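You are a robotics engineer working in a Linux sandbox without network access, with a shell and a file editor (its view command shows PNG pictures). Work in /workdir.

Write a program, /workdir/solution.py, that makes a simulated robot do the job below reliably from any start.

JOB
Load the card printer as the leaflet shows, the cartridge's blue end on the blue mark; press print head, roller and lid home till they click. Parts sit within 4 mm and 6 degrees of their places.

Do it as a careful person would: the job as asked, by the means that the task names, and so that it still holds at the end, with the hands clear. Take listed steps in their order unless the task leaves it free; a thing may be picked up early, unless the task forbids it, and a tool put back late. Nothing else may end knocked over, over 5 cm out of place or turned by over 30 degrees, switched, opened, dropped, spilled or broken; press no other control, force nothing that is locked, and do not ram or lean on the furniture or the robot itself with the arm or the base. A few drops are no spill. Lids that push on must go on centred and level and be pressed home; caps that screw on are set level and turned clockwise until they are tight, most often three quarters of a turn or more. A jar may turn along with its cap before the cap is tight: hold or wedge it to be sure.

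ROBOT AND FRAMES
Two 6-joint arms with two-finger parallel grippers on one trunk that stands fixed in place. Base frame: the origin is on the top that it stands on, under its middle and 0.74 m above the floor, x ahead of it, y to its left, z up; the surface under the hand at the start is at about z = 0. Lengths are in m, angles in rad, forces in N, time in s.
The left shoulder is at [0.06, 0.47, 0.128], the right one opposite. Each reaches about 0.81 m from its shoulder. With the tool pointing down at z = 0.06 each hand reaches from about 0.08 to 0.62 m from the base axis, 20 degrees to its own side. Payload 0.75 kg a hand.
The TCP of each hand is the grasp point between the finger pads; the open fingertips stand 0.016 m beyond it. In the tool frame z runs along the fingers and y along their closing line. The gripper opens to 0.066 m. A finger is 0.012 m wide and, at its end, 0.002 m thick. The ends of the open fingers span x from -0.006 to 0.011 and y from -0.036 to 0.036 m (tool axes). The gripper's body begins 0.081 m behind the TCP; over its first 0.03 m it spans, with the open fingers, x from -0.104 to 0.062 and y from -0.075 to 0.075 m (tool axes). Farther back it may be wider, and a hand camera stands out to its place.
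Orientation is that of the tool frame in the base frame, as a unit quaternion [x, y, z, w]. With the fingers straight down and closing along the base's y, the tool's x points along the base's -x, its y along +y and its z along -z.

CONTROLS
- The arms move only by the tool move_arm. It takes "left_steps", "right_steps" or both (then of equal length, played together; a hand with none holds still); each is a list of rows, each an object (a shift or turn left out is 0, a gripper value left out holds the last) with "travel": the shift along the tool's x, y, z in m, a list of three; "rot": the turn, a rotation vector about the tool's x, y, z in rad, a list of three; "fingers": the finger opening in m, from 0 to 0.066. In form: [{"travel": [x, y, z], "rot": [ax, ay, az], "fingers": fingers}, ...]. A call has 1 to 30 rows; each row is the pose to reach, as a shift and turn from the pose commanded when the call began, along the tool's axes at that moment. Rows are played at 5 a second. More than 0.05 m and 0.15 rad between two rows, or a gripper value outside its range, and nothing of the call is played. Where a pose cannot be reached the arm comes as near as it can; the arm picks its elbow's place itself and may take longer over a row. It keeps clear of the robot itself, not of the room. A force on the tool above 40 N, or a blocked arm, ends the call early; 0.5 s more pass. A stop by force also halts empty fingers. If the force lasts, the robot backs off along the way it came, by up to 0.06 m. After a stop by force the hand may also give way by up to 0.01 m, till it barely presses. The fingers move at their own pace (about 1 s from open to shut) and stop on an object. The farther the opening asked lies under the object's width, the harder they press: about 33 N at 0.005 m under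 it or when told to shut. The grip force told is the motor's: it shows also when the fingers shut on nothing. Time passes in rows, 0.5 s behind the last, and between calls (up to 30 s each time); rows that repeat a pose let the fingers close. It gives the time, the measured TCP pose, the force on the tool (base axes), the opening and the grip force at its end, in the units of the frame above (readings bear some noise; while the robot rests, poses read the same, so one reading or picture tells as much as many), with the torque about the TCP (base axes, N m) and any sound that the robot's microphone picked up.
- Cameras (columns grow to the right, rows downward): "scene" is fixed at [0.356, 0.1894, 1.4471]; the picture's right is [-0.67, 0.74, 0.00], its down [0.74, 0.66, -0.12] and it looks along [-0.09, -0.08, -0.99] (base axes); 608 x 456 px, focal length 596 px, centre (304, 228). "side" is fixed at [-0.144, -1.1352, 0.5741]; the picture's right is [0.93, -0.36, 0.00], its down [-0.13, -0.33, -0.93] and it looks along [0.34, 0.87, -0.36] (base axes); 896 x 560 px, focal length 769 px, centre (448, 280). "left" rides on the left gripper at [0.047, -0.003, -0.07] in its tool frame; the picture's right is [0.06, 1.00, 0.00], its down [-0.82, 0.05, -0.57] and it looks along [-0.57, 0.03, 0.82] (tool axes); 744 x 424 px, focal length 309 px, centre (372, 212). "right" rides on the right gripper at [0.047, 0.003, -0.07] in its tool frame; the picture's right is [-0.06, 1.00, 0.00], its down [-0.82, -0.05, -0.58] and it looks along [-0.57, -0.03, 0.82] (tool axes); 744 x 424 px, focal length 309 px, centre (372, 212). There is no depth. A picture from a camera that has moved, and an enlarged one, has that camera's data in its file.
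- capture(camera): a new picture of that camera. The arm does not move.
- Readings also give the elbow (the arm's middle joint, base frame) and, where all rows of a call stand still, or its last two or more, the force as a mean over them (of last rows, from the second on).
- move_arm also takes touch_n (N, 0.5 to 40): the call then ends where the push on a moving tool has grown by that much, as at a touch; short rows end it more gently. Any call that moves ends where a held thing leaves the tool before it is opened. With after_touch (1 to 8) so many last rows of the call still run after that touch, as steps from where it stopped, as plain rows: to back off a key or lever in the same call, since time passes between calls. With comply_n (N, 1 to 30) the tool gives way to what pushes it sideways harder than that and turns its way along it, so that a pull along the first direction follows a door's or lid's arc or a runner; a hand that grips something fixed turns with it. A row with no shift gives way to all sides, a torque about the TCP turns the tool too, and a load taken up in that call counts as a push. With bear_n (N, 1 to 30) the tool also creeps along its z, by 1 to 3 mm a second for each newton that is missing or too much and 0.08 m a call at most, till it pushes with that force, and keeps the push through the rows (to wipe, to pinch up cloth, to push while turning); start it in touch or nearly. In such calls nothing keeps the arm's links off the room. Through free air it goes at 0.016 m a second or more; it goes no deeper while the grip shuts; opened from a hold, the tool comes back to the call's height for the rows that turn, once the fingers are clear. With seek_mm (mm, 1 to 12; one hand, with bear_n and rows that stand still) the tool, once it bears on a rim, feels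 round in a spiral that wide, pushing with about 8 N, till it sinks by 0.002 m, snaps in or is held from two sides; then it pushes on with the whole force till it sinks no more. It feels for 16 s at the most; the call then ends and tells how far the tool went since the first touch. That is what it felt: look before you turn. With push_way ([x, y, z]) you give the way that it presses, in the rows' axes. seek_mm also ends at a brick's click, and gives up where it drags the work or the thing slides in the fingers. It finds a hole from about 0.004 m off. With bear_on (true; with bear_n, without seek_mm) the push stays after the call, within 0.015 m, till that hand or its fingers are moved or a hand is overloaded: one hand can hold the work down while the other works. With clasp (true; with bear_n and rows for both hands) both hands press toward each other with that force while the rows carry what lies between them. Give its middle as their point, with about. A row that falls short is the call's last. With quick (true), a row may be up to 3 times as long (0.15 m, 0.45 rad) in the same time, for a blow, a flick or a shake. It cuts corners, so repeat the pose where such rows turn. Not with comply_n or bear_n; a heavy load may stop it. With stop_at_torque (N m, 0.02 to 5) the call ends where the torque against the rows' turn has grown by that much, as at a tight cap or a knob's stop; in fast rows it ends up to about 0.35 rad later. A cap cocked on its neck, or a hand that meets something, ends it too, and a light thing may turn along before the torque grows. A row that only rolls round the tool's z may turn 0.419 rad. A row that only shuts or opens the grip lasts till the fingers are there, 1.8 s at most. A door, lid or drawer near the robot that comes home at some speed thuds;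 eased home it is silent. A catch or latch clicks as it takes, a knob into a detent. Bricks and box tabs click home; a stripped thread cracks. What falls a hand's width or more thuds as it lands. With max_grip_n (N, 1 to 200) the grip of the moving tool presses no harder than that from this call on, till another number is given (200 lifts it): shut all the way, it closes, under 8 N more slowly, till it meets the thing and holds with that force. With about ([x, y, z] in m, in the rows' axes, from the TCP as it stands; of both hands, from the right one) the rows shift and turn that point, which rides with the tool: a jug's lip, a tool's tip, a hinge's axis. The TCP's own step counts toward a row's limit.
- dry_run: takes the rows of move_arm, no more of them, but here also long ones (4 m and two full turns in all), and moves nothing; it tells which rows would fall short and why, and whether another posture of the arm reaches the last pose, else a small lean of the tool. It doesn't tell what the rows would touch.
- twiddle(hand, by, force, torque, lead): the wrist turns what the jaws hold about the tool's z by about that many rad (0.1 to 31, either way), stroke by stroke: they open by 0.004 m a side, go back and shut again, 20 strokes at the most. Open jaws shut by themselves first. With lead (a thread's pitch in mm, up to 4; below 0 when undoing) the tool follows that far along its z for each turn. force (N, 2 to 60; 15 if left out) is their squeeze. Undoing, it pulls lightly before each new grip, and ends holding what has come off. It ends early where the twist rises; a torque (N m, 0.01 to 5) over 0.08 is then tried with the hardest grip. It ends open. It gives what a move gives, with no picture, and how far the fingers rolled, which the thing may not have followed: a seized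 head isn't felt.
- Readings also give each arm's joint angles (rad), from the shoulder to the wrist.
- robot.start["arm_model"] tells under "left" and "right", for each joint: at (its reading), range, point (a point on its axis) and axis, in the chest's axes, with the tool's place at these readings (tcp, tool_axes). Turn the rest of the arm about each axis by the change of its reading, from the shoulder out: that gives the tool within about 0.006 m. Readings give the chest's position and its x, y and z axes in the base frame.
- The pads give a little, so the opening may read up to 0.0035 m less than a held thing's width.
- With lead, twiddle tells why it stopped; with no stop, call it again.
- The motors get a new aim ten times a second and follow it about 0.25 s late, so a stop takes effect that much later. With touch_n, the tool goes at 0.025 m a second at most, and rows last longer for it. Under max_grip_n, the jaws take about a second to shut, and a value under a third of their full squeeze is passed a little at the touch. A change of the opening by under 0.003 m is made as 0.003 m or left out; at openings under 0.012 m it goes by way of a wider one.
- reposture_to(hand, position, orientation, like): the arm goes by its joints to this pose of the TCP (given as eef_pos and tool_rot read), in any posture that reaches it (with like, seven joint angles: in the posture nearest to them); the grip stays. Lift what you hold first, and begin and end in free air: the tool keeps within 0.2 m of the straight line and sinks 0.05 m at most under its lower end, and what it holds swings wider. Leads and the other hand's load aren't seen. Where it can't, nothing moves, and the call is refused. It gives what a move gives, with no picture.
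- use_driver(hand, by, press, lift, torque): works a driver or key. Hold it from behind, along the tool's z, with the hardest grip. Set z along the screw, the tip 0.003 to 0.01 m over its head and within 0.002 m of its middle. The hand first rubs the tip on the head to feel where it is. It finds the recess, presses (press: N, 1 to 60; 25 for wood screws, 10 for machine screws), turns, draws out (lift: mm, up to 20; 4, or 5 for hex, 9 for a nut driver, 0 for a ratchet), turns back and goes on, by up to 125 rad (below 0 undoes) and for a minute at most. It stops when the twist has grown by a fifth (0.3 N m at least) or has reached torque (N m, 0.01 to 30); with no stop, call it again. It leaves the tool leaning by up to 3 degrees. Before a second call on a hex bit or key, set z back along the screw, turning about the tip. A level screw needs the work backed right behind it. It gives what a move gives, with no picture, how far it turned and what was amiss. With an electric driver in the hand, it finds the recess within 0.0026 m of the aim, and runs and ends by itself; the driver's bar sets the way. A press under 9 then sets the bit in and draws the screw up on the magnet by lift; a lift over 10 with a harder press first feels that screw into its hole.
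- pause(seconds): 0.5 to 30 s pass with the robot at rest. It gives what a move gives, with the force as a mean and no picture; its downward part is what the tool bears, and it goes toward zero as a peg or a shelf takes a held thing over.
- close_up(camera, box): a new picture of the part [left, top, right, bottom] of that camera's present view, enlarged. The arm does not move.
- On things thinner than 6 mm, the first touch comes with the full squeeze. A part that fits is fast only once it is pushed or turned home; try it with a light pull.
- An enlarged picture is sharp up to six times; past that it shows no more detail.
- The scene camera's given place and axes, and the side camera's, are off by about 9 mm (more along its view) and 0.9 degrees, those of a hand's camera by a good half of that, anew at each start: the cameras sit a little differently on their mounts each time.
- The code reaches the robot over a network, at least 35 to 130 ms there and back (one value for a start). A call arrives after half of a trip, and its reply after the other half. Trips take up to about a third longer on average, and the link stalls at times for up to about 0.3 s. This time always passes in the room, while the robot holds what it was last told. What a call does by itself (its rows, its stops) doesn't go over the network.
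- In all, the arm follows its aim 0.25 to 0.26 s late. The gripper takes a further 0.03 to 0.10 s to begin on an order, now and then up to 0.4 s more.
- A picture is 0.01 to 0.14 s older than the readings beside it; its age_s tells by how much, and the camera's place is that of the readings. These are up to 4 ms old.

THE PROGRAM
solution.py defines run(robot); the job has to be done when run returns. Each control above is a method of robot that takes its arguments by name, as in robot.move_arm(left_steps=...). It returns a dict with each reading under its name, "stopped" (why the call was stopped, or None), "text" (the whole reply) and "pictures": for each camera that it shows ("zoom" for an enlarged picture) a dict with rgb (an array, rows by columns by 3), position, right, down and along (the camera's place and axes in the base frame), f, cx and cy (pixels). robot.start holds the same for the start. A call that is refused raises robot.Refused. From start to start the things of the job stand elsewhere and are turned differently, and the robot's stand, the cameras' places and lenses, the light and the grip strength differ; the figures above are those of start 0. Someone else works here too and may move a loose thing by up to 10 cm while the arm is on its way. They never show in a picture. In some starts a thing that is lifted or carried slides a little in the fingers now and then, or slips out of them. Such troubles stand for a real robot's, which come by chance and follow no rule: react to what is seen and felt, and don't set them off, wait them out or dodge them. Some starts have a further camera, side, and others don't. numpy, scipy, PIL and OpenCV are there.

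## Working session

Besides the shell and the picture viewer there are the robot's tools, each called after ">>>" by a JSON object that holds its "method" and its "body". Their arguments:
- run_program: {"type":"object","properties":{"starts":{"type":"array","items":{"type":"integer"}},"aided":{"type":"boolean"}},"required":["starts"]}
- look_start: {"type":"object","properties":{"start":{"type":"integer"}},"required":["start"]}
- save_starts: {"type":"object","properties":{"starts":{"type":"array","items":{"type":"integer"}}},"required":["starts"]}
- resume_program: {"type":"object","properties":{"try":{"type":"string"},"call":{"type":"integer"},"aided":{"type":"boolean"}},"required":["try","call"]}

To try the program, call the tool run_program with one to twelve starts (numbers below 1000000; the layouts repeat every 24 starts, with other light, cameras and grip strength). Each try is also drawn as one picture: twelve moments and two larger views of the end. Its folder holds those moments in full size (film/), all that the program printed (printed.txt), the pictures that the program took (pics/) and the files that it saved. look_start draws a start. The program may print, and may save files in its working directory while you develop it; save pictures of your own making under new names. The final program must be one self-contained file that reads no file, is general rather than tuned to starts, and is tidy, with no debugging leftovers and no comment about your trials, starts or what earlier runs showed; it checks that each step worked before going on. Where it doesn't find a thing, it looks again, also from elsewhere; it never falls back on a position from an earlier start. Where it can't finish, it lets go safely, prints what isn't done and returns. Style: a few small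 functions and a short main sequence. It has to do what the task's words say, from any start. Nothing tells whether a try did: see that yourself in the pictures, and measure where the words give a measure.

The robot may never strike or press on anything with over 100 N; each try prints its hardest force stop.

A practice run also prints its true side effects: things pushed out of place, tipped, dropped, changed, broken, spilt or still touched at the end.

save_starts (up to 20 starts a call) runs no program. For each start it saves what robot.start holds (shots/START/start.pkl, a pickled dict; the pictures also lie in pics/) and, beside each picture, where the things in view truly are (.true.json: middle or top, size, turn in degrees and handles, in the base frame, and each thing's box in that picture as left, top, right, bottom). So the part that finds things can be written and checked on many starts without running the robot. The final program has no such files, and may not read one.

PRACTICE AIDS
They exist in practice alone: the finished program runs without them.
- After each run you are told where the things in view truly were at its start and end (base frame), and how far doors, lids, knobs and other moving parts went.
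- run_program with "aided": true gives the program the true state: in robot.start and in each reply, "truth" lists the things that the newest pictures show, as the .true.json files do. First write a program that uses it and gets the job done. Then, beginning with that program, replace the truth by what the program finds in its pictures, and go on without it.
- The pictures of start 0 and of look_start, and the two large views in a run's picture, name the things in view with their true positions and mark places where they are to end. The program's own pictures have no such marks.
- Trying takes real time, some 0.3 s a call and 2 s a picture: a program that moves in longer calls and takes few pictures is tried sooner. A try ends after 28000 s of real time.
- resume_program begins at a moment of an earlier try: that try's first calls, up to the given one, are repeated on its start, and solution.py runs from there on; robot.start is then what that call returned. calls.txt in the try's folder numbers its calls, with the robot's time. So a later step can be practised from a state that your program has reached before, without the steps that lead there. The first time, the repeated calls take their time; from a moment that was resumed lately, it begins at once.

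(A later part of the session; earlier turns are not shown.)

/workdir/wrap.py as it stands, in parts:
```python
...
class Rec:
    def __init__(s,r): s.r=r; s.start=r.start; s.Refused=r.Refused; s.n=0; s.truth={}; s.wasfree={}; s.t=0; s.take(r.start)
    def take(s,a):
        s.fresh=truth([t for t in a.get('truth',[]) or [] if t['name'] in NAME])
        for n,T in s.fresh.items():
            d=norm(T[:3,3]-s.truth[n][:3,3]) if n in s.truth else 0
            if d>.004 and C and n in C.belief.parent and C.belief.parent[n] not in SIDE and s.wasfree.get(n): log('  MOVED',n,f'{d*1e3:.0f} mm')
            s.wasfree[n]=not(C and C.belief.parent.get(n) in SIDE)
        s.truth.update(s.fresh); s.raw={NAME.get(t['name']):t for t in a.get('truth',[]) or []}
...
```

>>> {"method": "run_program", "body": {"starts": [0,3,4,5,6,7,8,9,10,11], "aided": true}}

```text
start 0: the program ran to its end; ended at 800 s after 387 calls; force stops 0; side effects: none; picture: runs/019_start0/film.png
truly, at the start (base frame, m): ribbon cartridge middle [0.349, 0.266, 0.031], turned -5.0 degrees; card hopper middle [0.162, -0.159, 0.028], turned 96.0 degrees; blank card pack middle [0.255, 0.377, 0.015], turned -41.0 degrees; card weight middle [0.118, 0.225, 0.017], turned 6.0 degrees; print head middle [0.413, 0.098, 0.012], turned -174.0 degrees; cleaning roller middle [0.56, 0.336, 0.01], turned 46.0 degrees; printer lid middle [0.328, -0.341, 0.028], turned -93.0 degrees; card printer middle [0.305, -0.015, 0.053], turned -90.0 degrees; card printer leaflet middle [0.564, 0.009, 0.133], turned -86.0 degrees
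truly, at the end (base frame, m): card hopper middle [0.305, -0.126, 0.088], turned -90.0 degrees; blank card pack middle [0.305, -0.125, 0.079], turned -90.0 degrees; card weight middle [0.305, -0.127, 0.111], turned -90.0 degrees; cleaning roller middle [0.305, -0.018, 0.082], turned 90.0 degrees; printer lid middle [0.305, 0.05, 0.126], turned 90.0 degrees

start 3: the program ran to its end; ended at 845 s after 437 calls; force stops 0; side effects: none; picture: runs/019_start3/film.png
truly, at the start (base frame, m): ribbon cartridge middle [0.56, 0.34, 0.031], turned 77.0 degrees; card hopper middle [0.116, -0.07, 0.028], turned 145.0 degrees; blank card pack middle [0.386, 0.304, 0.015], turned -64.0 degrees; card weight middle [0.487, 0.113, 0.017], turned 101.0 degrees; print head middle [0.168, 0.317, 0.012], turned -140.0 degrees; cleaning roller middle [0.599, 0.456, 0.01], turned 99.0 degrees; printer lid middle [0.444, -0.347, 0.028], turned 96.0 degrees; card printer middle [0.355, 0.035, 0.053], turned -90.0 degrees; card printer leaflet middle [0.634, 0.04, 0.133], turned -90.0 degrees
truly, at the end (base frame, m): ribbon cartridge middle [0.355, 0.12, 0.091], turned -90.0 degrees; card hopper middle [0.355, -0.076, 0.088], turned 90.0 degrees; blank card pack middle [0.355, -0.075, 0.079], turned 90.0 degrees; card weight middle [0.356, -0.076, 0.111], turned 90.0 degrees; print head middle [0.355, 0.12, 0.075], turned 90.0 degrees; cleaning roller middle [0.355, 0.032, 0.082], turned 91.0 degrees; printer lid middle [0.355, 0.1, 0.126], turned 90.0 degrees

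start 4: the program ran to its end; ended at 791 s after 396 calls; force stops 0; side effects: none; picture: runs/019_start4/film.png
truly, at the start (base frame, m): ribbon cartridge middle [0.535, 0.224, 0.031], turned -109.0 degrees; card hopper middle [0.128, -0.118, 0.028], turned 34.0 degrees; blank card pack middle [0.377, 0.412, 0.015], turned -50.0 degrees; card weight middle [0.262, 0.215, 0.017], turned 5.0 degrees; print head middle [0.167, 0.144, 0.012], turned -135.0 degrees; cleaning roller middle [0.145, 0.018, 0.01], turned -49.0 degrees; printer lid middle [0.388, -0.465, 0.028], turned 109.0 degrees; card printer middle [0.305, -0.065, 0.053], turned -90.0 degrees; card printer leaflet middle [0.545, -0.087, 0.133], turned -89.0 degrees
truly, at the end (base frame, m): ribbon cartridge middle [0.305, 0.02, 0.091], turned -90.0 degrees; card hopper middle [0.306, -0.176, 0.088], turned 90.0 degrees; blank card pack middle [0.306, -0.176, 0.079], turned 90.0 degrees; card weight middle [0.306, -0.176, 0.111], turned 90.0 degrees; print head middle [0.305, 0.02, 0.075], turned -90.0 degrees; cleaning roller middle [0.305, -0.068, 0.082], turned -91.0 degrees; printer lid middle [0.305, 0.0, 0.126], turned 90.0 degrees

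start 5: the program ran to its end; ended at 1164 s after 557 calls; force stops 0; side effects: none; picture: runs/019_start5/film.png
truly, at the start (base frame, m): ribbon cartridge middle [0.299, 0.196, 0.031], turned -81.0 degrees; card hopper middle [0.174, -0.165, 0.028], turned -134.0 degrees; blank card pack middle [0.256, 0.334, 0.015], turned 153.0 degrees; card weight middle [0.398, 0.274, 0.017], turned 81.0 degrees; print head middle [0.163, -0.02, 0.012], turned -155.0 degrees; cleaning roller middle [0.179, 0.131, 0.01], turned -60.0 degrees; printer lid middle [0.274, -0.395, 0.028], turned 42.0 degrees; card printer middle [0.355, -0.065, 0.053], turned -90.0 degrees; card printer leaflet middle [0.564, 0.069, 0.133], turned -94.0 degrees
truly, at the end (base frame, m): ribbon cartridge middle [0.355, 0.02, 0.091], turned -90.0 degrees; card hopper middle [0.355, -0.176, 0.088], turned -90.0 degrees; blank card pack middle [0.354, -0.177, 0.079], turned 90.0 degrees; card weight middle [0.355, -0.176, 0.111], turned 90.0 degrees; print head middle [0.355, 0.02, 0.075], turned -90.0 degrees; cleaning roller middle [0.355, -0.068, 0.082], turned 90.0 degrees; printer lid middle [0.355, 0.0, 0.126], turned -90.0 degrees

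start 6: the program ran to its end; ended at 808 s after 393 calls; force stops 0; side effects: none; picture: runs/019_start6/film.png
truly, at the start (base frame, m): ribbon cartridge middle [0.406, 0.221, 0.031], turned -82.0 degrees; card hopper middle [0.16, -0.06, 0.028], turned -50.0 degrees; blank card pack middle [0.335, 0.377, 0.015], turned -159.0 degrees; card weight middle [0.267, 0.206, 0.017], turned -17.0 degrees; print head middle [0.137, 0.201, 0.012], turned -127.0 degrees; cleaning roller middle [0.177, 0.107, 0.01], turned -179.0 degrees; printer lid middle [0.33, -0.398, 0.028], turned -120.0 degrees; card printer middle [0.355, -0.065, 0.053], turned -90.0 degrees; card printer leaflet middle [0.569, -0.119, 0.133], turned -91.0 degrees
truly, at the end (base frame, m): ribbon cartridge middle [0.355, 0.02, 0.091], turned -90.0 degrees; card hopper middle [0.355, -0.176, 0.088], turned 90.0 degrees; blank card pack middle [0.356, -0.177, 0.079], turned -91.0 degrees; card weight middle [0.356, -0.176, 0.111], turned 89.0 degrees; print head middle [0.355, 0.02, 0.075], turned -90.0 degrees; cleaning roller middle [0.355, -0.068, 0.082], turned 90.0 degrees; printer lid middle [0.355, 0.0, 0.126], turned 90.0 degrees

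start 7: the program ran to its end; ended at 886 s after 456 calls; force stops 0; side effects: none; picture: runs/019_start7/film.png
truly, at the start (base frame, m): ribbon cartridge middle [0.338, 0.322, 0.031], turned -126.0 degrees; card hopper middle [0.179, -0.153, 0.028], turned 123.0 degrees; blank card pack middle [0.517, 0.387, 0.015], turned -23.0 degrees; card weight middle [0.107, 0.169, 0.017], turned 167.0 degrees; print head middle [0.269, 0.514, 0.012], turned -159.0 degrees; cleaning roller middle [0.155, 0.336, 0.01], turned -171.0 degrees; printer lid middle [0.417, -0.329, 0.028], turned 8.0 degrees; card printer middle [0.355, 0.035, 0.053], turned -90.0 degrees
truly, at the end (base frame, m): ribbon cartridge middle [0.355, 0.12, 0.091], turned -90.0 degrees; card hopper middle [0.355, -0.076, 0.088], turned 90.0 degrees; blank card pack middle [0.356, -0.075, 0.079], turned -90.0 degrees; card weight middle [0.354, -0.075, 0.111], turned -90.0 degrees; print head middle [0.355, 0.12, 0.075], turned 90.0 degrees; cleaning roller middle [0.355, 0.032, 0.082], turned -90.0 degrees; printer lid middle [0.355, 0.1, 0.126], turned -90.0 degrees

start 8: the program ran to its end; ended at 952 s after 457 calls; force stops 0; side effects: none; picture: runs/019_start8/film.png
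truly, at the start (base frame, m): ribbon cartridge middle [0.384, 0.211, 0.031], turned -18.0 degrees; card hopper middle [0.169, -0.117, 0.028], turned 91.0 degrees; blank card pack middle [0.195, 0.195, 0.015], turned -59.0 degrees; card weight middle [0.4, 0.332, 0.017], turned 16.0 degrees; print head middle [0.486, -0.078, 0.012], turned -20.0 degrees; cleaning roller middle [0.153, 0.047, 0.01], turned 15.0 degrees; printer lid middle [0.398, -0.387, 0.028], turned 169.0 degrees; card printer middle [0.355, -0.065, 0.053], turned -90.0 degrees; card printer leaflet middle [0.625, -0.045, 0.133], turned -90.0 degrees
truly, at the end (base frame, m): ribbon cartridge middle [0.355, 0.02, 0.091], turned -90.0 degrees; card hopper middle [0.355, -0.176, 0.088], turned 90.0 degrees; blank card pack middle [0.355, -0.175, 0.079], turned 90.0 degrees; card weight middle [0.354, -0.174, 0.111], turned 90.0 degrees; print head middle [0.355, 0.02, 0.075], turned 90.0 degrees; cleaning roller middle [0.355, -0.068, 0.082], turned -90.0 degrees; printer lid middle [0.355, 0.0, 0.126], turned -90.0 degrees

start 9: the program ran to its end; ended at 838 s after 423 calls; force stops 0; side effects: none; picture: runs/019_start9/film.png
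truly, at the start (base frame, m): ribbon cartridge middle [0.404, 0.28, 0.031], turned -17.0 degrees; card hopper middle [0.185, -0.198, 0.028], turned 76.0 degrees; blank card pack middle [0.139, 0.201, 0.015], turned 75.0 degrees; card weight middle [0.402, 0.414, 0.017], turned -37.0 degrees; print head middle [0.238, 0.116, 0.012], turned -160.0 degrees; cleaning roller middle [0.147, 0.319, 0.01], turned 113.0 degrees; printer lid middle [0.428, -0.375, 0.028], turned -36.0 degrees; card printer middle [0.355, -0.015, 0.053], turned -90.0 degrees; card printer leaflet middle [0.606, 0.015, 0.133], turned -90.0 degrees
truly, at the end (base frame, m): ribbon cartridge middle [0.355, 0.07, 0.091], turned -90.0 degrees; card hopper middle [0.356, -0.125, 0.088], turned -90.0 degrees; blank card pack middle [0.356, -0.124, 0.079], turned -90.0 degrees; card weight middle [0.357, -0.126, 0.111], turned -90.0 degrees; print head middle [0.355, 0.07, 0.075], turned 90.0 degrees; cleaning roller middle [0.355, -0.018, 0.082], turned -90.0 degrees; printer lid middle [0.355, 0.05, 0.126], turned -90.0 degrees

start 10: the program ran to its end; ended at 1166 s after 573 calls; force stops 0; side effects: none; picture: runs/019_start10/film.png
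truly, at the start (base frame, m): ribbon cartridge middle [0.169, 0.242, 0.031], turned 6.0 degrees; card hopper middle [0.179, -0.085, 0.028], turned 5.0 degrees; blank card pack middle [0.218, 0.473, 0.015], turned 116.0 degrees; card weight middle [0.391, 0.292, 0.017], turned 180.0 degrees; print head middle [0.532, 0.316, 0.012], turned 167.0 degrees; cleaning roller middle [0.311, 0.388, 0.01], turned -93.0 degrees; printer lid middle [0.459, -0.331, 0.028], turned 166.0 degrees; card printer middle [0.355, 0.035, 0.053], turned -90.0 degrees; card printer leaflet middle [0.611, 0.031, 0.133], turned -89.0 degrees
truly, at the end (base frame, m): ribbon cartridge middle [0.355, 0.12, 0.091], turned -90.0 degrees; card hopper middle [0.355, -0.076, 0.088], turned -91.0 degrees; blank card pack middle [0.355, -0.077, 0.079], turned -91.0 degrees; card weight middle [0.356, -0.077, 0.111], turned 89.0 degrees; print head middle [0.355, 0.12, 0.075], turned -90.0 degrees; cleaning roller middle [0.355, 0.032, 0.082], turned -90.0 degrees; printer lid middle [0.355, 0.1, 0.126], turned 90.0 degrees

start 11: the program ran to its end; ended at 775 s after 383 calls; force stops 0; side effects: none; picture: runs/019_start11/film.png
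truly, at the start (base frame, m): ribbon cartridge middle [0.446, 0.216, 0.031], turned 89.0 degrees; card hopper middle [0.224, -0.337, 0.028], turned -95.0 degrees; blank card pack middle [0.374, 0.412, 0.015], turned -174.0 degrees; card weight middle [0.29, 0.269, 0.017], turned 3.0 degrees; print head middle [0.603, 0.336, 0.012], turned 178.0 degrees; cleaning roller middle [0.216, 0.156, 0.01], turned -16.0 degrees; printer lid middle [0.542, -0.419, 0.028], turned -11.0 degrees; card printer middle [0.355, -0.065, 0.053], turned -90.0 degrees; card printer leaflet middle [0.621, -0.068, 0.133], turned -89.0 degrees
truly, at the end (base frame, m): ribbon cartridge middle [0.355, 0.02, 0.091], turned -90.0 degrees; card hopper middle [0.355, -0.175, 0.088], turned 90.0 degrees; blank card pack middle [0.355, -0.174, 0.079], turned 90.0 degrees; card weight middle [0.354, -0.176, 0.111], turned 90.0 degrees; print head middle [0.355, 0.02, 0.075], turned -89.0 degrees; cleaning roller middle [0.355, -0.068, 0.082], turned -90.0 degrees; printer lid middle [0.355, 0.0, 0.126], turned 90.0 degrees
```

```bash
cd /workdir; for s in 0 3 4 5 6 7 8 9 10 11; do echo "== $s"; grep -E "TROUBLE|TEXT|RECOVER|FALLEN|Traceback|END|MOVED.* [0-9]{2,} mm|press -> False|sinks_to -> False" runs/019_start$s/trace.txt | cut -c1-150; done; tail -8 runs/019_start0/trace.txt
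```

```text
== 0
[103]   TEXT  ['heard: snap']
[183]   TEXT  ['heard: snap']
[245]   TEXT  ['heard: snap']
[387] END real 764s
== 3
[74]   sinks_to -> False off (4.2 0.2 -4.5 0.1 -6.2 -0.3)
[88]   press -> False off (0.4 0.9 2.4 0.2 -0.5 -0.0)
[101]   sinks_to -> False off (1.2 -0.2 3.8 0.0 2.1 0.0)
[104]   TEXT  ['heard: snap']
[161]   TEXT  ['heard: snap']
[245]   TEXT  ['heard: snap']
[334] TROUBLE in check : the pack has turned in the fingers
[334] RECOVER
[437] END real 808s
== 4
[103]   TEXT  ['heard: snap']
[184]   TEXT  ['heard: snap']
[224]   MOVED lid 79 mm
[256]   TEXT  ['heard: snap']
[396] END real 740s
== 5
[38]   MOVED head 15 mm
[102]   TEXT  ['heard: snap']
[139]   MOVED roller 18 mm
[205]   MOVED roller 43 mm
[274]   TEXT  ['heard: snap']
[338]   TEXT  ['heard: snap']
[412]   TEXT stopped in row 6 (right hand): the held thing left the tool; the commanded pose is now the meas []
[412] TROUBLE in follow : the right arm was stopped: stopped in row 6 (right hand): the held thing left the tool; the commanded pose is now the measur
[412] RECOVER
[413] FALLEN
[430] TROUBLE in check : the pack has turned in the fingers
[430] RECOVER
[456] TROUBLE in check : the pack has turned in the fingers
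[456] RECOVER
[557] END real 1002s
== 6
[102]   TEXT  ['heard: snap']
[115]   MOVED roller 44 mm
[139]   MOVED roller 33 mm
[184]   TEXT  ['heard: snap']
[249]   TEXT  ['heard: snap']
[393] END real 761s
== 7
[104]   TEXT  ['heard: snap']
[115]   TEXT  ["left hand out of reach, approached as far as the arm can: row 4 (row 4: the arm would meet the robot's body; short by 0.006 m and 0.01
[115] TROUBLE in pick_up : the fingers do not get round the roller
[115] RECOVER
[125]   TEXT  ["left hand out of reach, approached as far as the arm can: row 3 (row 3: the arm would meet the robot's body; short by 0.003 m and 0.0 
[127]   TEXT  ["left hand out of reach, approached as far as the arm can: row 4 (row 4: the arm would meet the robot's body; short by 0.008 m and 0.01
[127] TROUBLE in pick_up : the fingers do not get round the roller
[127] RECOVER
[140]   TEXT  ["left hand out of reach, approached as far as the arm can: row 6 (row 6: the arm would meet the robot's body; short by 0.008 m and 0.0 
[140] TROUBLE in pick_up : the fingers do not get round the roller
[140] RECOVER
[141]   MOVED roller 10 mm
[152]   TEXT  ["left hand out of reach, approached as far as the arm can: row 5 (row 5: the arm would meet the robot's body; short by 0.006 m and 0.0 
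[152] TROUBLE in pick_up : the fingers do not get round the roller
[152] RECOVER
[161]   TEXT  ["left hand out of reach, approached as far as the arm can: row 3 (row 3: the arm would meet the robot's body; short by 0.004 m and 0.0 
[163]   TEXT  ["left hand out of reach, approached as far as the arm can: row 5 (row 5: the arm would meet the robot's body; short by 0.01 m and 0.0 r
[163] TROUBLE in pick_up : the fingers do not get round the roller
[163] RECOVER
[225]   TEXT  ['heard: snap']
[299]   TEXT  ['heard: snap']
[456] END real 818s
== 8
[108]   press -> False off (0.1 -1.7 -2.1 -0.1 -0.2 0.1)
[122]   TEXT  ['heard: snap']
[136]   MOVED roller 40 mm
[201]   TEXT  ['heard: snap']
[254]   TEXT stopped in row 4 (right hand): the held thing left the tool; the commanded pose is now the meas []
[254] TROUBLE in follow : the right arm was stopped: stopped in row 4 (right hand): the held thing left the tool; the commanded pose is now the measur
[254] RECOVER
[255] FALLEN
[290]   TEXT  ['heard: snap']
[299]   MOVED hopper 59 mm
[301]   MOVED hopper 29 mm
[421]   TEXT stopped in row 5 (right hand): the held thing left the tool; the commanded pose is now the meas []
[421] TROUBLE in follow : the right arm was stopped: stopped in row 5 (right hand): the held thing left the tool; the commanded pose is now the measur
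[421] RECOVER
[422] FALLEN
[457] END real 858s
== 9
[101]   TEXT  ['heard: snap']
[136]   MOVED roller 11 mm
[184]   press -> False off (-1.0 -0.3 0.5 0.3 -0.1 0.2)
[201]   TEXT  ['heard: snap']
[278]   TEXT  ['heard: snap']
[423] END real 790s
== 10
[38]   MOVED head 28 mm
[39]   MOVED head 29 mm
[90]   TEXT stopped in row 17 (left hand): the held thing left the tool; the commanded pose is now the meas ['heard: thud']
[90] TROUBLE in follow : the left arm was stopped: stopped in row 17 (left hand): the held thing left the tool; the commanded pose is now the measured
[90] RECOVER
[91] FALLEN
[128]   TEXT stopped in row 6 (left hand): the held thing left the tool; the commanded pose is now the measu []
[128] TROUBLE in follow : the left arm was stopped: stopped in row 6 (left hand): the held thing left the tool; the commanded pose is now the measured
[128] RECOVER
[129] FALLEN
[152]   TEXT stopped in row 4 (left hand): the held thing left the tool; the commanded pose is now the measu []
[152] TROUBLE in follow : the left arm was stopped: stopped in row 4 (left hand): the held thing left the tool; the commanded pose is now the measured
[152] RECOVER
[153] FALLEN
[184]   TEXT  ['heard: snap']
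[198]   MOVED roller 38 mm
[248]   TEXT  ['heard: snap']
[309]   MOVED lid 66 mm
[339]   TEXT  ['heard: snap']
[378]   TEXT  ["left hand out of reach, approached as far as the arm can: row 3 (row 3: the arm would meet the robot's body; short by 0.005 m and 0.0 
[380]   TEXT  ["left hand out of reach, approached as far as the arm can: row 3 (row 3: the arm would meet the robot's body; short by 0.009 m and 0.01
[380] TROUBLE in pick_up : the fingers do not get round the pack
[380] RECOVER
[389]   TEXT  ["left hand out of reach, approached as far as the arm can: row 3 (row 3: the arm would meet the robot's body; short by 0.008 m and 0.01
[389] TROUBLE in pick_up : the fingers do not get round the pack
[389] RECOVER
[398]   TEXT  ["left hand out of reach, approached as far as the arm can: row 5 (row 5: the arm would meet the robot's body; short by 0.011 m and 0.0 
[398] TROUBLE in pick_up : the fingers do not get round the pack
[398] RECOVER
[408]   TEXT  ["left hand out of reach, approached as far as the arm can: row 3 (row 3: the arm would meet the robot's body; short by 0.007 m and 0.01
[408] TROUBLE in pick_up : the fingers do not get round the pack
[408] RECOVER
[416]   TEXT  ["left hand out of reach, approached as far as the arm can: row 3 (row 3: the arm would meet the robot's body; short by 0.009 m and 0.01
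[418]   TEXT  ["left hand out of reach, approached as far as the arm can: row 3 (row 3: the arm would meet the robot's body; short by 0.009 m and 0.01
[418] TROUBLE in pick_up : the fingers do not get round the pack
[418] RECOVER
[517]   TEXT stopped in row 5 (right hand): the held thing left the tool; the commanded pose is now the meas ['heard: thud']
[517] TROUBLE in follow : the right arm was stopped: stopped in row 5 (right hand): the held thing left the tool; the commanded pose is now the measur
[517] RECOVER
[518] FALLEN
[536]   TEXT stopped in row 6 (right hand): the held thing left the tool; the commanded pose is now the meas []
[536] TROUBLE in follow : the right arm was stopped: stopped in row 6 (right hand): the held thing left the tool; the commanded pose is now the measur
[536] RECOVER
[537] FALLEN
[573] END real 981s
== 11
[83]   TEXT  ['heard: snap']
[161]   TEXT  ['heard: snap']
[240]   TEXT  ['heard: snap']
[383] END real 730s
[387] END real 764s
[387]   truth cartridge [0.305, 0.07, 0.091] -90.0 0
[387]   truth hopper [0.305, -0.126, 0.088] -90.0 0
[387]   truth pack [0.305, -0.125, 0.079] -90.0 0
[387]   truth weight [0.305, -0.127, 0.111] -90.0 0
[387]   truth head [0.305, 0.07, 0.075] -90.0 0
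[387]   truth roller [0.305, -0.018, 0.082] 90.0 0
[387]   truth lid [0.305, 0.05, 0.126] 90.0 0
```

```bash
cd /workdir; show(){ awk -v a=$2 -v b=$3 '{n=substr($1,2)+0} n>=a&&n<=b' runs/019_start$1/trace.txt | grep -v "touch push 0.0" | cut -c1-${4:-160}; }; echo == 5; show 5 28 50;  echo ...; show 5 106 212 | grep -v "grip 66\|grip 46"; echo == 10; show 10 28 52
```

```text
== 5
[28]   grip 66 -> 65.9 0.0N
[31]  look6 left hea62/2 hop55/0 
[31] PICK_UP
[32]   grip 47 -> 47.0 0.0N
[34]  look7 left hea61/2 hop43/1 
[37]   settle (0.8 -0.1 0.1 0.3 -0.2 -0.1) 3 calls
[38]   MOVED head 15 mm
[39]   grip 0 -> 27.9 30.6N
[40] SET_DOWN
[41]  look8 left H:hea57/1 hop!39/1  inhand (-0.1 -0.1 0.2 -0.2 -1.0 0.2) ERR (7 1 2) tilt 90/91
[44]  look9 left H:hea55/2  inhand (0.7 -0.2 1.4 -0.2 0.5 -0.1) ERR (-1 5 -4) tilt 90/90
[46]  look10 left H:hea55/2  inhand (0.4 0.2 1.8 -0.0 -0.4 0.0) ERR (-2 5 -3) tilt 90/90
[49] LET_GO
...
[106]  look24 left pri52/1 hea75/2 car58/0 
[106] SEATED head t=222.9
[106] PLAN roller left 28  lean 0>0 (0.17 0.15) > (0.53 0.48) t=222.9
[110]  look25 left rol75/0 car66/2 
[110] PICK_UP
[113]  look26 left rol72/0 
[114]   settle (-0.3 0.2 1.1 0.0 -0.0 -0.7) 1 calls
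[116]   grip 0 -> 26.9 31.0N
[117] SET_DOWN
[118]  look27 left H:rol62/2 car75/0  inhand (-0.3 0.1 0.4 0.2 0.1 -0.6) ERR (2 -1 0) tilt 90/90
[121]  look28 left H:rol67/0  inhand (-0.4 0.1 0.9 -0.0 -4.2 -0.1) ERR (-3 2 -1) tilt 86/86
[123]  look29 left H:rol69/1  inhand (-0.4 0.1 0.7 -0.0 -4.8 -0.2) ERR (-4 2 -2) tilt 90/89
[126] LET_GO
[129] PLAN roller left 28  lean 50>40 (0.53 0.48) > (0.13 -0.00) t=269.4
[133]  look30 left pri64/1 rol70/2 pac!40/2 lea67/0 
[133] PICK_UP
[136]  look31 left pri48/0 rol65/3 pac58/2 lea53/0 
[138]   settle (0.1 -0.9 0.9 -0.1 0.3 0.1) 2 calls
[139]   MOVED roller 18 mm
[140]   grip 0 -> 26.9 30.4N
[141] SET_DOWN
[142]  look32 left H:rol50/1 car48/0 pac44/1 wei64/5 lea65/0  inhand (0.5 0.1 0.0 -0.1 0.8 0.1) ERR (-3 3 -1) tilt 90/89
[146]  look33 left H:rol59/1 hop53/1  inhand (1.0 0.1 -1.3 -0.1 0.0 0.2) ERR (3 -2 -0) tilt 1/1
[148]  look34 left H:rol43/0  inhand (-4.3 -0.0 12.1 -0.1 9.7 0.2) ERR (6 4 14) tilt 0/10
[151] LET_GO
[154] PLAN roller right 28  lean 10>10 (0.13 -0.00) > seat t=325.0
[159]  look35 right pri59/4 rol!17/4 lid53/4 
[162]  look36 right rol!18/4 ?rol77 rol77/0 
[162] PLAN roller left 28  lean 50>40 (0.14 0.01) > (0.13 -0.00) t=350.9
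[168]  look37 left rol68/1 hop46/0 
[168] PICK_UP
[171]  look38 left rol64/6 
[175]   settle (0.8 -0.1 0.0 -0.2 -0.1 0.2) 4 calls
[177]   grip 0 -> 26.9 31.2N
[178] SET_DOWN
[179]  look39 left H:rol61/1 pri56/3 lid54/2 hop50/4  inhand (-2.7 -0.2 2.5 0.1 0.1 0.0) ERR (4 1 0) tilt 90/89
[182]  look40 left H:rol47/0 hop54/1  inhand (-1.9 0.0 -0.7 -0.0 3.2 -0.0) ERR (3 -1 -0) tilt 0/3
[184]  look41 left H:rol42/0  inhand (-7.7 0.0 14.2 -0.1 8.8 0.2) ERR (5 3 16) tilt 3/6
[187] LET_GO
[190] PLAN roller right 28  lean 10>10 (0.13 0.00) > seat t=418.1
[195]  look42 right pri59/3 rol!16/3 lid54/2 
[198]  look43 right rol!22/2 car69/1 ?rol78 rol78/0 
[198] PLAN roller right 28  lean 0>0 (0.14 0.02) > (0.53 -0.48) t=443.5
[200]  look44 right rol72/0 car66/1 pac61/1 
[200] PICK_UP
[203]  look45 right rol70/1 
[204]   settle (0.6 -0.7 -0.3 0.0 -0.1 0.3) 1 calls
[205]   MOVED roller 43 mm
[206]   grip 0 -> 26.9 31.3N
[207] SET_DOWN
[208]  look46 right H:rol61/2 car62/1  inhand (-0.3 0.0 -1.7 -0.1 -0.0 0.6) ERR (3 -0 -0) tilt 90/90
[211]  look47 right H:rol65/0  inhand (-0.2 0.0 -1.3 -0.0 -3.2 0.1) ERR (5 2 -1) tilt 87/87
== 10
[28]  look5 right pri55/1 hea66/11 rol64/2 car54/2 hop57/1 pac58/0 lea72/1 
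[28] PLAN head left 29  lean 0>0 (0.55 0.30) > (0.53 0.48) t=44.0
[29]   grip 66 -> 65.9 0.1N
[32]  look6 left hea65/7 wei54/1 lea71/0 
[32] PICK_UP
[33]   grip 47 -> 47.0 0.0N
[35]  look7 left hea58/13 wei!37/13 
[37]   settle (0.9 -0.5 -0.4 0.4 -0.0 -0.2) 2 calls
[38]   MOVED head 28 mm
[39]   MOVED head 29 mm
[39]   grip 0 -> 28.2 24.9N
[40] SET_DOWN
[41]  look8 left H:hea54/4 wei53/11  inhand (1.5 0.1 -2.2 0.0 0.1 -0.2) ERR (-5 14 -2) tilt 90/89
[43]  look9 left H:hea52/2  inhand (1.1 0.1 -1.3 -0.0 -1.2 0.0) ERR (-9 13 -1) tilt 91/90
[45]  look10 left H:hea50/2  inhand (1.0 0.1 -1.5 -0.1 -0.6 0.4) ERR (-8 12 -1) tilt 91/90
[48] LET_GO
[50]   grip 47 -> 47.0 0.1N
[51] PLAN head left 28  lean 50>40 (0.53 0.48) > (0.53 0.48) t=88.0
[52]   grip 66 -> 65.9 0.0N
```

```bash
cd /workdir; grep -h "robot's body" runs/019_start7/trace.txt | head -2; grep -A3 "PLAN roller" runs/019_start7/trace.txt | grep PLAN;  grep "PLAN pack" runs/019_start10/trace.txt; grep -n "dry_run" *.py | head
```

```text
[115]   TEXT  ["left hand out of reach, approached as far as the arm can: row 4 (row 4: the arm would meet the robot's body; short by 0.006 m and 0.017 rad)"]
[125]   TEXT  ["left hand out of reach, approached as far as the arm can: row 3 (row 3: the arm would meet the robot's body; short by 0.003 m and 0.0 rad)"]
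[108] PLAN roller left 28  lean 10>10 (0.18 0.34) > (0.41 0.48) t=184.2
[119] PLAN roller left 28  lean 10>10 (0.18 0.34) > (0.41 0.48) t=202.2
[132] PLAN roller left 28 SKEW lean 32>60 (0.18 0.34) > (0.41 0.48) t=234.3
[145] PLAN roller left 28  lean 10>10 (0.18 0.34) > (0.41 0.48) t=266.1
[156] PLAN roller left 28  lean 1>0 (0.18 0.34) > (0.41 0.48) t=284.6
[167] PLAN roller left 28 SKEW lean 24>70 (0.18 0.34) > (0.41 0.48) t=304.4
[190] PLAN roller left 28  lean 10>10 (0.41 0.48) > seat t=352.1
[373] PLAN pack left 54  lean 10>10 (0.23 0.47) > (0.17 -0.00) t=757.1
[384] PLAN pack left 54  lean 20>20 (0.23 0.47) > (0.17 -0.00) t=781.6
[393] PLAN pack left 54  lean 30>30 (0.23 0.47) > (0.13 -0.12) t=799.7
[402] PLAN pack left 54  lean 30>30 (0.23 0.47) > (0.17 -0.08) t=818.4
[412] PLAN pack left 54  lean 10>10 (0.23 0.47) > (0.17 -0.00) t=840.9
[422] PLAN pack left 54  lean 10>10 (0.23 0.47) > (0.17 -0.00) t=863.8
[442] PLAN pack right 54  lean 0>0 (0.17 -0.00) > seat t=899.4
```

```bash
cd /workdir; sed -i 's/d=norm(T\[:3,3\]-s.truth\[n\]\[:3,3\]) if n in s.truth else 0/c=np.array(next(t["centre"] for t in a["truth"] if NAME.get(t["name"])==n)); d=norm(c-s.cen.get(n,c)); s.cen[n]=c/; s/s.wasfree={};/s.wasfree={}; s.cen={};/' wrap.py; cat > sh.sh <<'E'
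# sh.sh RUNDIR from to [width]
awk -v a=$2 -v b=$3 '{n=substr($1,2)+0} n>=a&&n<=b' runs/$1/trace.txt | grep -v "touch push 0.0\|  grip [1-9]" | cut -c1-${4:-175}
E
chmod +x sh.sh; echo == 3; ./sh.sh 019_start3 312 350; echo == 5;  ./sh.sh 019_start5 396 490
```

```text
== 3
[313]  look82 right pac68/0 
[315]   settle (-0.1 -0.5 -0.7 0.1 -0.2 0.2) 2 calls
[317]   grip 0 -> 53.5 19.1N
[318] INSERT
[319]  look83 right H:pac52/1  inhand (-0.6 0.0 -1.7 0.1 -0.4 0.1) ERR (-7 -3 0) tilt 1/0
[322]  look84 right H:pac55/1 lea86/0  inhand (-0.6 -0.0 -1.6 0.1 -0.4 0.1) off (1.3 -0.7 73.8 -0.3 0.0 -0.1) true (1 -1 74) -90 0 ERR (-8 -4 -1) tilt 0/0
[324]  look85 right H:pac53/1 lea87/0  inhand (-0.6 -0.0 -1.6 0.1 -0.4 0.1) off (1.0 -1.3 63.9 -0.4 0.1 -0.2) true (1 -1 65) -90 0 ERR (-7 -4 0) tilt 0/0
[329]   settle (0.7 -0.0 0.8 -0.1 0.1 0.0) 5 calls
[330]  look86 right H:pac53/1 lea87/0  inhand (-0.5 -0.0 -1.6 0.1 -0.3 0.1) off (0.2 0.2 56.7 0.0 0.1 0.0) true (0 0 57) -90 0 ERR (-8 -4 -1) tilt 0/0
[330]   line_up -> None off (0.2 0.2 56.7 0.0 0.1 0.0)
[332]  look87 right H:pac51/1 lea89/0  inhand (-0.6 -0.0 -1.5 0.1 -0.4 0.1) off (0.2 0.1 40.8 0.0 0.1 -0.1) true (0 0 41) -90 0 ERR (-8 -4 -1) tilt 0/0
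[332]   sinks_to -> True off (0.2 0.1 40.8 0.0 0.1 -0.1)
[334]  look88 right H:pac44/0 hop66/0  inhand (-4.1 0.0 -1.8 0.0 -0.2 0.0) off (0.1 -4.2 0.9 0.1 -0.1 -0.3) true (0 -1 1) -90 0 ERR (-7 -1 -1) tilt 0/0
[334] TROUBLE in check : the pack has turned in the fingers
[334] RECOVER
[336] SET_DOWN
[337]  look89 right H:pac53/0 lea87/0  inhand (-0.6 -0.0 -1.6 0.1 -0.4 0.0) off (-1.0 -2.0 61.9 -0.4 0.1 -0.4) true (-1 -2 62) -90 0 ERR (-7 -4 -1) tilt 0/0
[339]  look90 right H:pac52/0  inhand (-0.6 0.0 -1.6 0.2 -0.4 0.1) ERR (-9 -4 -0) tilt 0/0
[341]  look91 right H:pac53/0  inhand (-0.6 -0.0 -1.7 0.0 -0.4 0.1) ERR (-9 -4 -0) tilt 0/0
[344] LET_GO
[347] PLAN pack right 54  lean 0>0 (0.37 -0.28) > seat t=669.4
[349]  look92 right hop63/1 pac67/0 lea86/0 
== 5
[396] LET_GO
[399] PLAN pack right 54  lean 0>0 (0.17 -0.00) > seat t=823.6
[404]  look96 right lid76/0 hop61/1 
[406]  look97 right pac87/0 wei82/0 
[406] PICK_UP
[408]  look98 right pac79/0 
[409]   settle (1.2 0.3 -1.5 0.0 -0.1 0.3) 1 calls
[411]   grip 0 -> 53.8 18.4N
[412]   TEXT stopped in row 6 (right hand): the held thing left the tool; the commanded pose is now the meas []
[412] TROUBLE in follow : the right arm was stopped: stopped in row 6 (right hand): the held thing left the tool; the commanded pose is now the measured one
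[412] RECOVER
[413] FALLEN
[418]  look99 scene lid68/1 hop59/0 pac71/0 wei80/1 lea75/1 
[418] PLAN pack right 54  lean 10>10 (0.18 -0.00) > seat t=872.5
[420]  look100 right hop60/1 
[423]  look101 right pac84/1 wei80/2 
[423] PICK_UP
[425]  look102 right pac77/0 wei77/3 
[426]   settle (0.1 -0.1 1.6 0.0 -0.0 0.2) 1 calls
[428]   grip 0 -> 53.8 18.4N
[429] INSERT
[430]  look103 right H:pac56/1 wei80/2  inhand (-0.3 -0.0 0.2 0.0 -0.5 0.1) ERR (1 1 -0) tilt 1/1
[430] TROUBLE in check : the pack has turned in the fingers
[430] RECOVER
[432] SET_DOWN
[433]  look104 right H:pac55/1 wei84/1  inhand (-0.4 -0.0 0.2 0.0 -0.4 0.1) ERR (1 0 0) tilt 0/0
[435]  look105 right H:pac59/1  inhand (-0.1 -0.0 0.2 0.0 -0.7 0.1) ERR (0 -0 -0) tilt 1/1
[437]  look106 right H:pac71/1  inhand (-0.3 -0.0 0.3 -0.1 -0.5 0.1) ERR (0 -0 -0) tilt 0/0
[440] LET_GO
[443] PLAN pack right 54  lean 10>10 (0.17 0.00) > seat t=921.4
[445]  look107 right hop60/0 
[449]  look108 right pac86/0 
[449] PICK_UP
[451]  look109 right pac78/0 
[452]   settle (-1.3 0.5 0.2 0.1 0.2 0.5) 1 calls
[454]   grip 0 -> 53.8 17.9N
[455] INSERT
[456]  look110 right H:pac59/2  inhand (1.2 0.0 -1.7 0.1 0.0 0.4) ERR (0 0 0) tilt 1/1
[456] TROUBLE in check : the pack has turned in the fingers
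[456] RECOVER
[458] SET_DOWN
[459]  look111 right H:pac62/2  inhand (1.2 0.0 -1.7 0.1 0.1 0.3) ERR (1 -0 -0) tilt 1/1
[461]  look112 right H:pac49/2  inhand (1.1 0.0 -1.5 0.0 0.0 0.4) ERR (1 -0 0) tilt 0/0
[463]  look113 right H:pac56/2  inhand (1.1 0.0 -1.5 0.1 0.2 0.4) ERR (1 -0 0) tilt 0/0
[466] LET_GO
[469] PLAN pack right 54  lean 0>0 (0.17 0.00) > seat t=970.1
[472]  look114 right hop62/0 
[475]  look115 right pac85/0 
[475] PICK_UP
[477]  look116 right pac79/0 
[479]   settle (-0.3 1.1 0.7 0.0 0.1 0.1) 2 calls
[481]   grip 0 -> 53.8 17.5N
[482] INSERT
[483]  look117 right H:pac58/1  inhand (1.2 -0.0 -0.5 -0.0 -0.6 0.1) ERR (0 1 -0) tilt 0/1
[486]  look118 right H:pac55/0  inhand (0.6 0.0 6.6 -0.1 -0.7 -0.3) off (-0.8 1.4 66.1 0.2 0.1 0.5) true (-1 1 66) 90 1 ERR (1 1 -1) tilt 1/0
[488]  look119 right H:pac55/1  inhand (0.5 0.1 7.1 -0.0 -1.4 -0.1) off (-0.1 0.1 63.8 -0.7 -0.0 -0.1) true (0 0 64) 90 1 ERR (1 1 -0) tilt 1/1
```

```bash
cd /workdir; echo == 10; ./sh.sh 019_start10 72 186 150 | grep -v "touch push\|settle"; ./sh.sh 019_start10 508 560 150 | grep -v "touch push\|settle"
```

```text
== 10
[73] PLAN head left 12  lean 0>0 (0.53 0.48) > seat t=128.4
[77]  look16 left pri54/3 rol75/1 car55/3 wei78/2 
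[80]  look17 left hea62/3 
[80] PICK_UP
[83]  look18 left hea54/1 
[87]   grip 0 -> 11.0 25.2N
[88] INSERT
[89]  look19 left H:hea44/5  inhand (-0.8 -0.1 3.0 -0.1 0.0 0.3) ERR (-9 13 -1) tilt 1/1
[90]   TEXT stopped in row 17 (left hand): the held thing left the tool; the commanded pose is now the meas ['heard: thud']
[90] TROUBLE in follow : the left arm was stopped: stopped in row 17 (left hand): the held thing left the tool; the commanded pose is now the measured
[90] RECOVER
[91] FALLEN
[96]  look20 scene pri54/0 hea!53/32 rol57/1 car63/0 lid67/0 hop60/1 pac65/2 wei79/1 lea75/1 ?hea57 hea61/0 
[96] PLAN head left 28  lean 17>0 (0.64 0.39) > (0.53 0.48) t=178.4
[99]  look21 left hea51/2 
[99] PICK_UP
[102]  look22 left hea49/1 
[105]   grip 0 -> 27.0 24.7N
[106] SET_DOWN
[107]  look23 left H:hea47/1  inhand (-1.3 0.2 3.7 0.1 -7.9 -0.3) ERR (-9 13 1) tilt 107/114
[109]  look24 left H:hea52/0  inhand (-1.2 0.1 3.3 0.0 -7.6 -0.1) ERR (-10 13 1) tilt 82/90
[111]  look25 left H:hea41/1 rol!7/1  inhand (-0.7 0.1 2.9 0.0 -7.3 -0.1) ERR (-9 12 1) tilt 82/89
[114] LET_GO
[117] PLAN head left 28  lean 50>40 (0.53 0.48) > (0.53 0.48) t=215.5
[120]  look26 left pri63/2 hea71/0 rol56/2 lid46/1 lea66/0 
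[120] PICK_UP
[123]  look27 left pri49/1 hea67/1 rol60/3 car!29/3 lid47/4 lea65/0 
[127]   grip 0 -> 27.0 24.9N
[128]   TEXT stopped in row 6 (left hand): the held thing left the tool; the commanded pose is now the measu []
[128] TROUBLE in follow : the left arm was stopped: stopped in row 6 (left hand): the held thing left the tool; the commanded pose is now the measured
[128] RECOVER
[129] FALLEN
[133]  look28 scene pri54/0 hea52/1 rol57/0 car62/0 lid68/0 hop60/1 pac65/1 wei79/0 lea75/1 
[133] PLAN head left 28  lean 40>50 (0.53 0.47) > (0.53 0.48) t=246.6
[136]  look29 left hea!39/1 ?hea68 hea68/3 
[136] PLAN head left 12  lean 0>0 (0.53 0.48) > seat t=256.7
[140]  look30 left pri53/1 rol74/1 car56/2 wei77/5 
[143]  look31 left hea62/4 
[143] PICK_UP
[146]  look32 left hea55/2 
[149]   grip 0 -> 11.0 25.1N
[150] INSERT
[151]  look33 left H:hea47/0  inhand (0.2 0.1 -3.1 0.2 -7.1 -0.0) ERR (-10 12 -1) tilt 0/7
[152]   TEXT stopped in row 4 (left hand): the held thing left the tool; the commanded pose is now the measu []
[152] TROUBLE in follow : the left arm was stopped: stopped in row 4 (left hand): the held thing left the tool; the commanded pose is now the measured
[152] RECOVER
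[153] FALLEN
[157]  look34 scene pri55/0 hea64/1 rol56/0 car62/0 lid67/0 hop60/0 pac66/1 wei79/0 lea75/1 
[157] PLAN head left 12  lean 10>10 (0.53 0.49) > seat t=309.8
[161]  look35 left pri57/1 car53/0 
[164]  look36 left hea58/4 
[164] PICK_UP
[167]  look37 left hea57/3 
[171]   grip 0 -> 11.0 25.1N
[172] INSERT
[173]  look38 left H:hea!38/3  inhand (-0.6 -0.0 0.0 -0.0 0.1 -0.0) ERR (-10 13 -0) tilt 0/1
[176]  look39 left H:hea49/1 pri57/0  inhand (1.2 0.0 3.1 0.3 0.7 -0.5) off (-1.6 -1.0 61.7 0.4 -0.6 0.2) true (-2 -1 60) -90 1 ERR (-1 11 -1) tilt 1/
[178]  look40 left H:hea51/1 pri52/0  inhand (0.9 0.1 4.5 0.2 0.7 0.1) off (-0.3 -0.4 19.8 -0.0 -0.0 -0.5) true (0 -1 20) -90 1 ERR (-1 10 1) tilt 1/0
[180]  look41 left H:hea53/1 pri51/1  inhand (0.9 0.1 4.4 0.1 0.8 0.0) off (0.2 0.4 10.1 0.1 -0.2 0.1) true (1 -0 10) -90 1 ERR (-0 11 1) tilt 1/0
[180]   line_up -> None off (0.2 0.4 10.1 0.1 -0.2 0.1)
[182]  look42 left H:hea49/1 pri51/0  inhand (1.0 0.1 4.1 -0.3 1.4 0.1) off (0.4 -0.1 0.1 -0.3 -0.8 0.0) true (0 -0 0) -90 1 ERR (-1 11 1) tilt 1/1
[182]   sinks_to -> True off (0.4 -0.1 0.1 -0.3 -0.8 0.0)
[184]   TEXT  ['heard: snap']
[184]   press -> True off (-0.3 0.2 -1.7 -0.2 0.0 0.0)
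[184] LET_GO
[508]  look131 right wei76/2 
[508] PICK_UP
[511]  look132 right wei69/1 
[514]   grip 0 -> 11.5 25.9N
[515] INSERT
[516]  look133 right H:wei66/1  inhand (2.2 0.0 -0.6 -0.1 0.2 -0.0) ERR (1 6 1) tilt 1/1
[517]   TEXT stopped in row 5 (right hand): the held thing left the tool; the commanded pose is now the meas ['heard: thud']
[517] TROUBLE in follow : the right arm was stopped: stopped in row 5 (right hand): the held thing left the tool; the commanded pose is now the measur
[517] RECOVER
[518] FALLEN
[523]  look134 scene lid66/0 hop63/1 pac73/1 wei66/0 lea75/1 
[523] PLAN weight right 12  lean 10>10 (0.17 -0.00) > seat t=1068.9
[527]  look135 right lid76/3 hop57/3 pac81/4 wei69/9 
[529]  look136 right wei77/0 
[529] PICK_UP
[532]  look137 right wei70/1 
[535]   grip 0 -> 11.5 25.1N
[536]   TEXT stopped in row 6 (right hand): the held thing left the tool; the commanded pose is now the meas []
[536] TROUBLE in follow : the right arm was stopped: stopped in row 6 (right hand): the held thing left the tool; the commanded pose is now the measur
[536] RECOVER
[537] FALLEN
[542]  look138 scene lid66/0 hop64/0 pac74/0 wei69/0 lea75/1 
[542] PLAN weight right 12  lean 10>10 (0.17 -0.00) > seat t=1110.8
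[546]  look139 right hop62/4 pac84/2 wei75/2 
[548]  look140 right wei77/0 
[548] PICK_UP
[551]  look141 right wei71/0 
[554]   grip 0 -> 11.5 25.0N
[555] INSERT
[556]  look142 right H:wei70/0  inhand (1.1 0.0 -0.3 -0.1 0.1 -0.0) ERR (1 7 1) tilt 1/1
[558]  look143 right H:wei69/0  inhand (0.4 -0.0 4.8 -0.1 -1.2 0.2) off (1.0 -1.2 59.2 -1.3 0.3 -0.3) true (1 -1 60) 89 1 ERR (2 10 1) tilt 1/2
[560]  look144 right H:wei67/0  inhand (0.4 -0.0 4.8 -0.2 -1.2 0.2) off (-1.0 1.6 34.9 -0.0 0.1 -0.2) true (-1 1 35) 89 0 ERR (2 10 0) tilt 0/0
```

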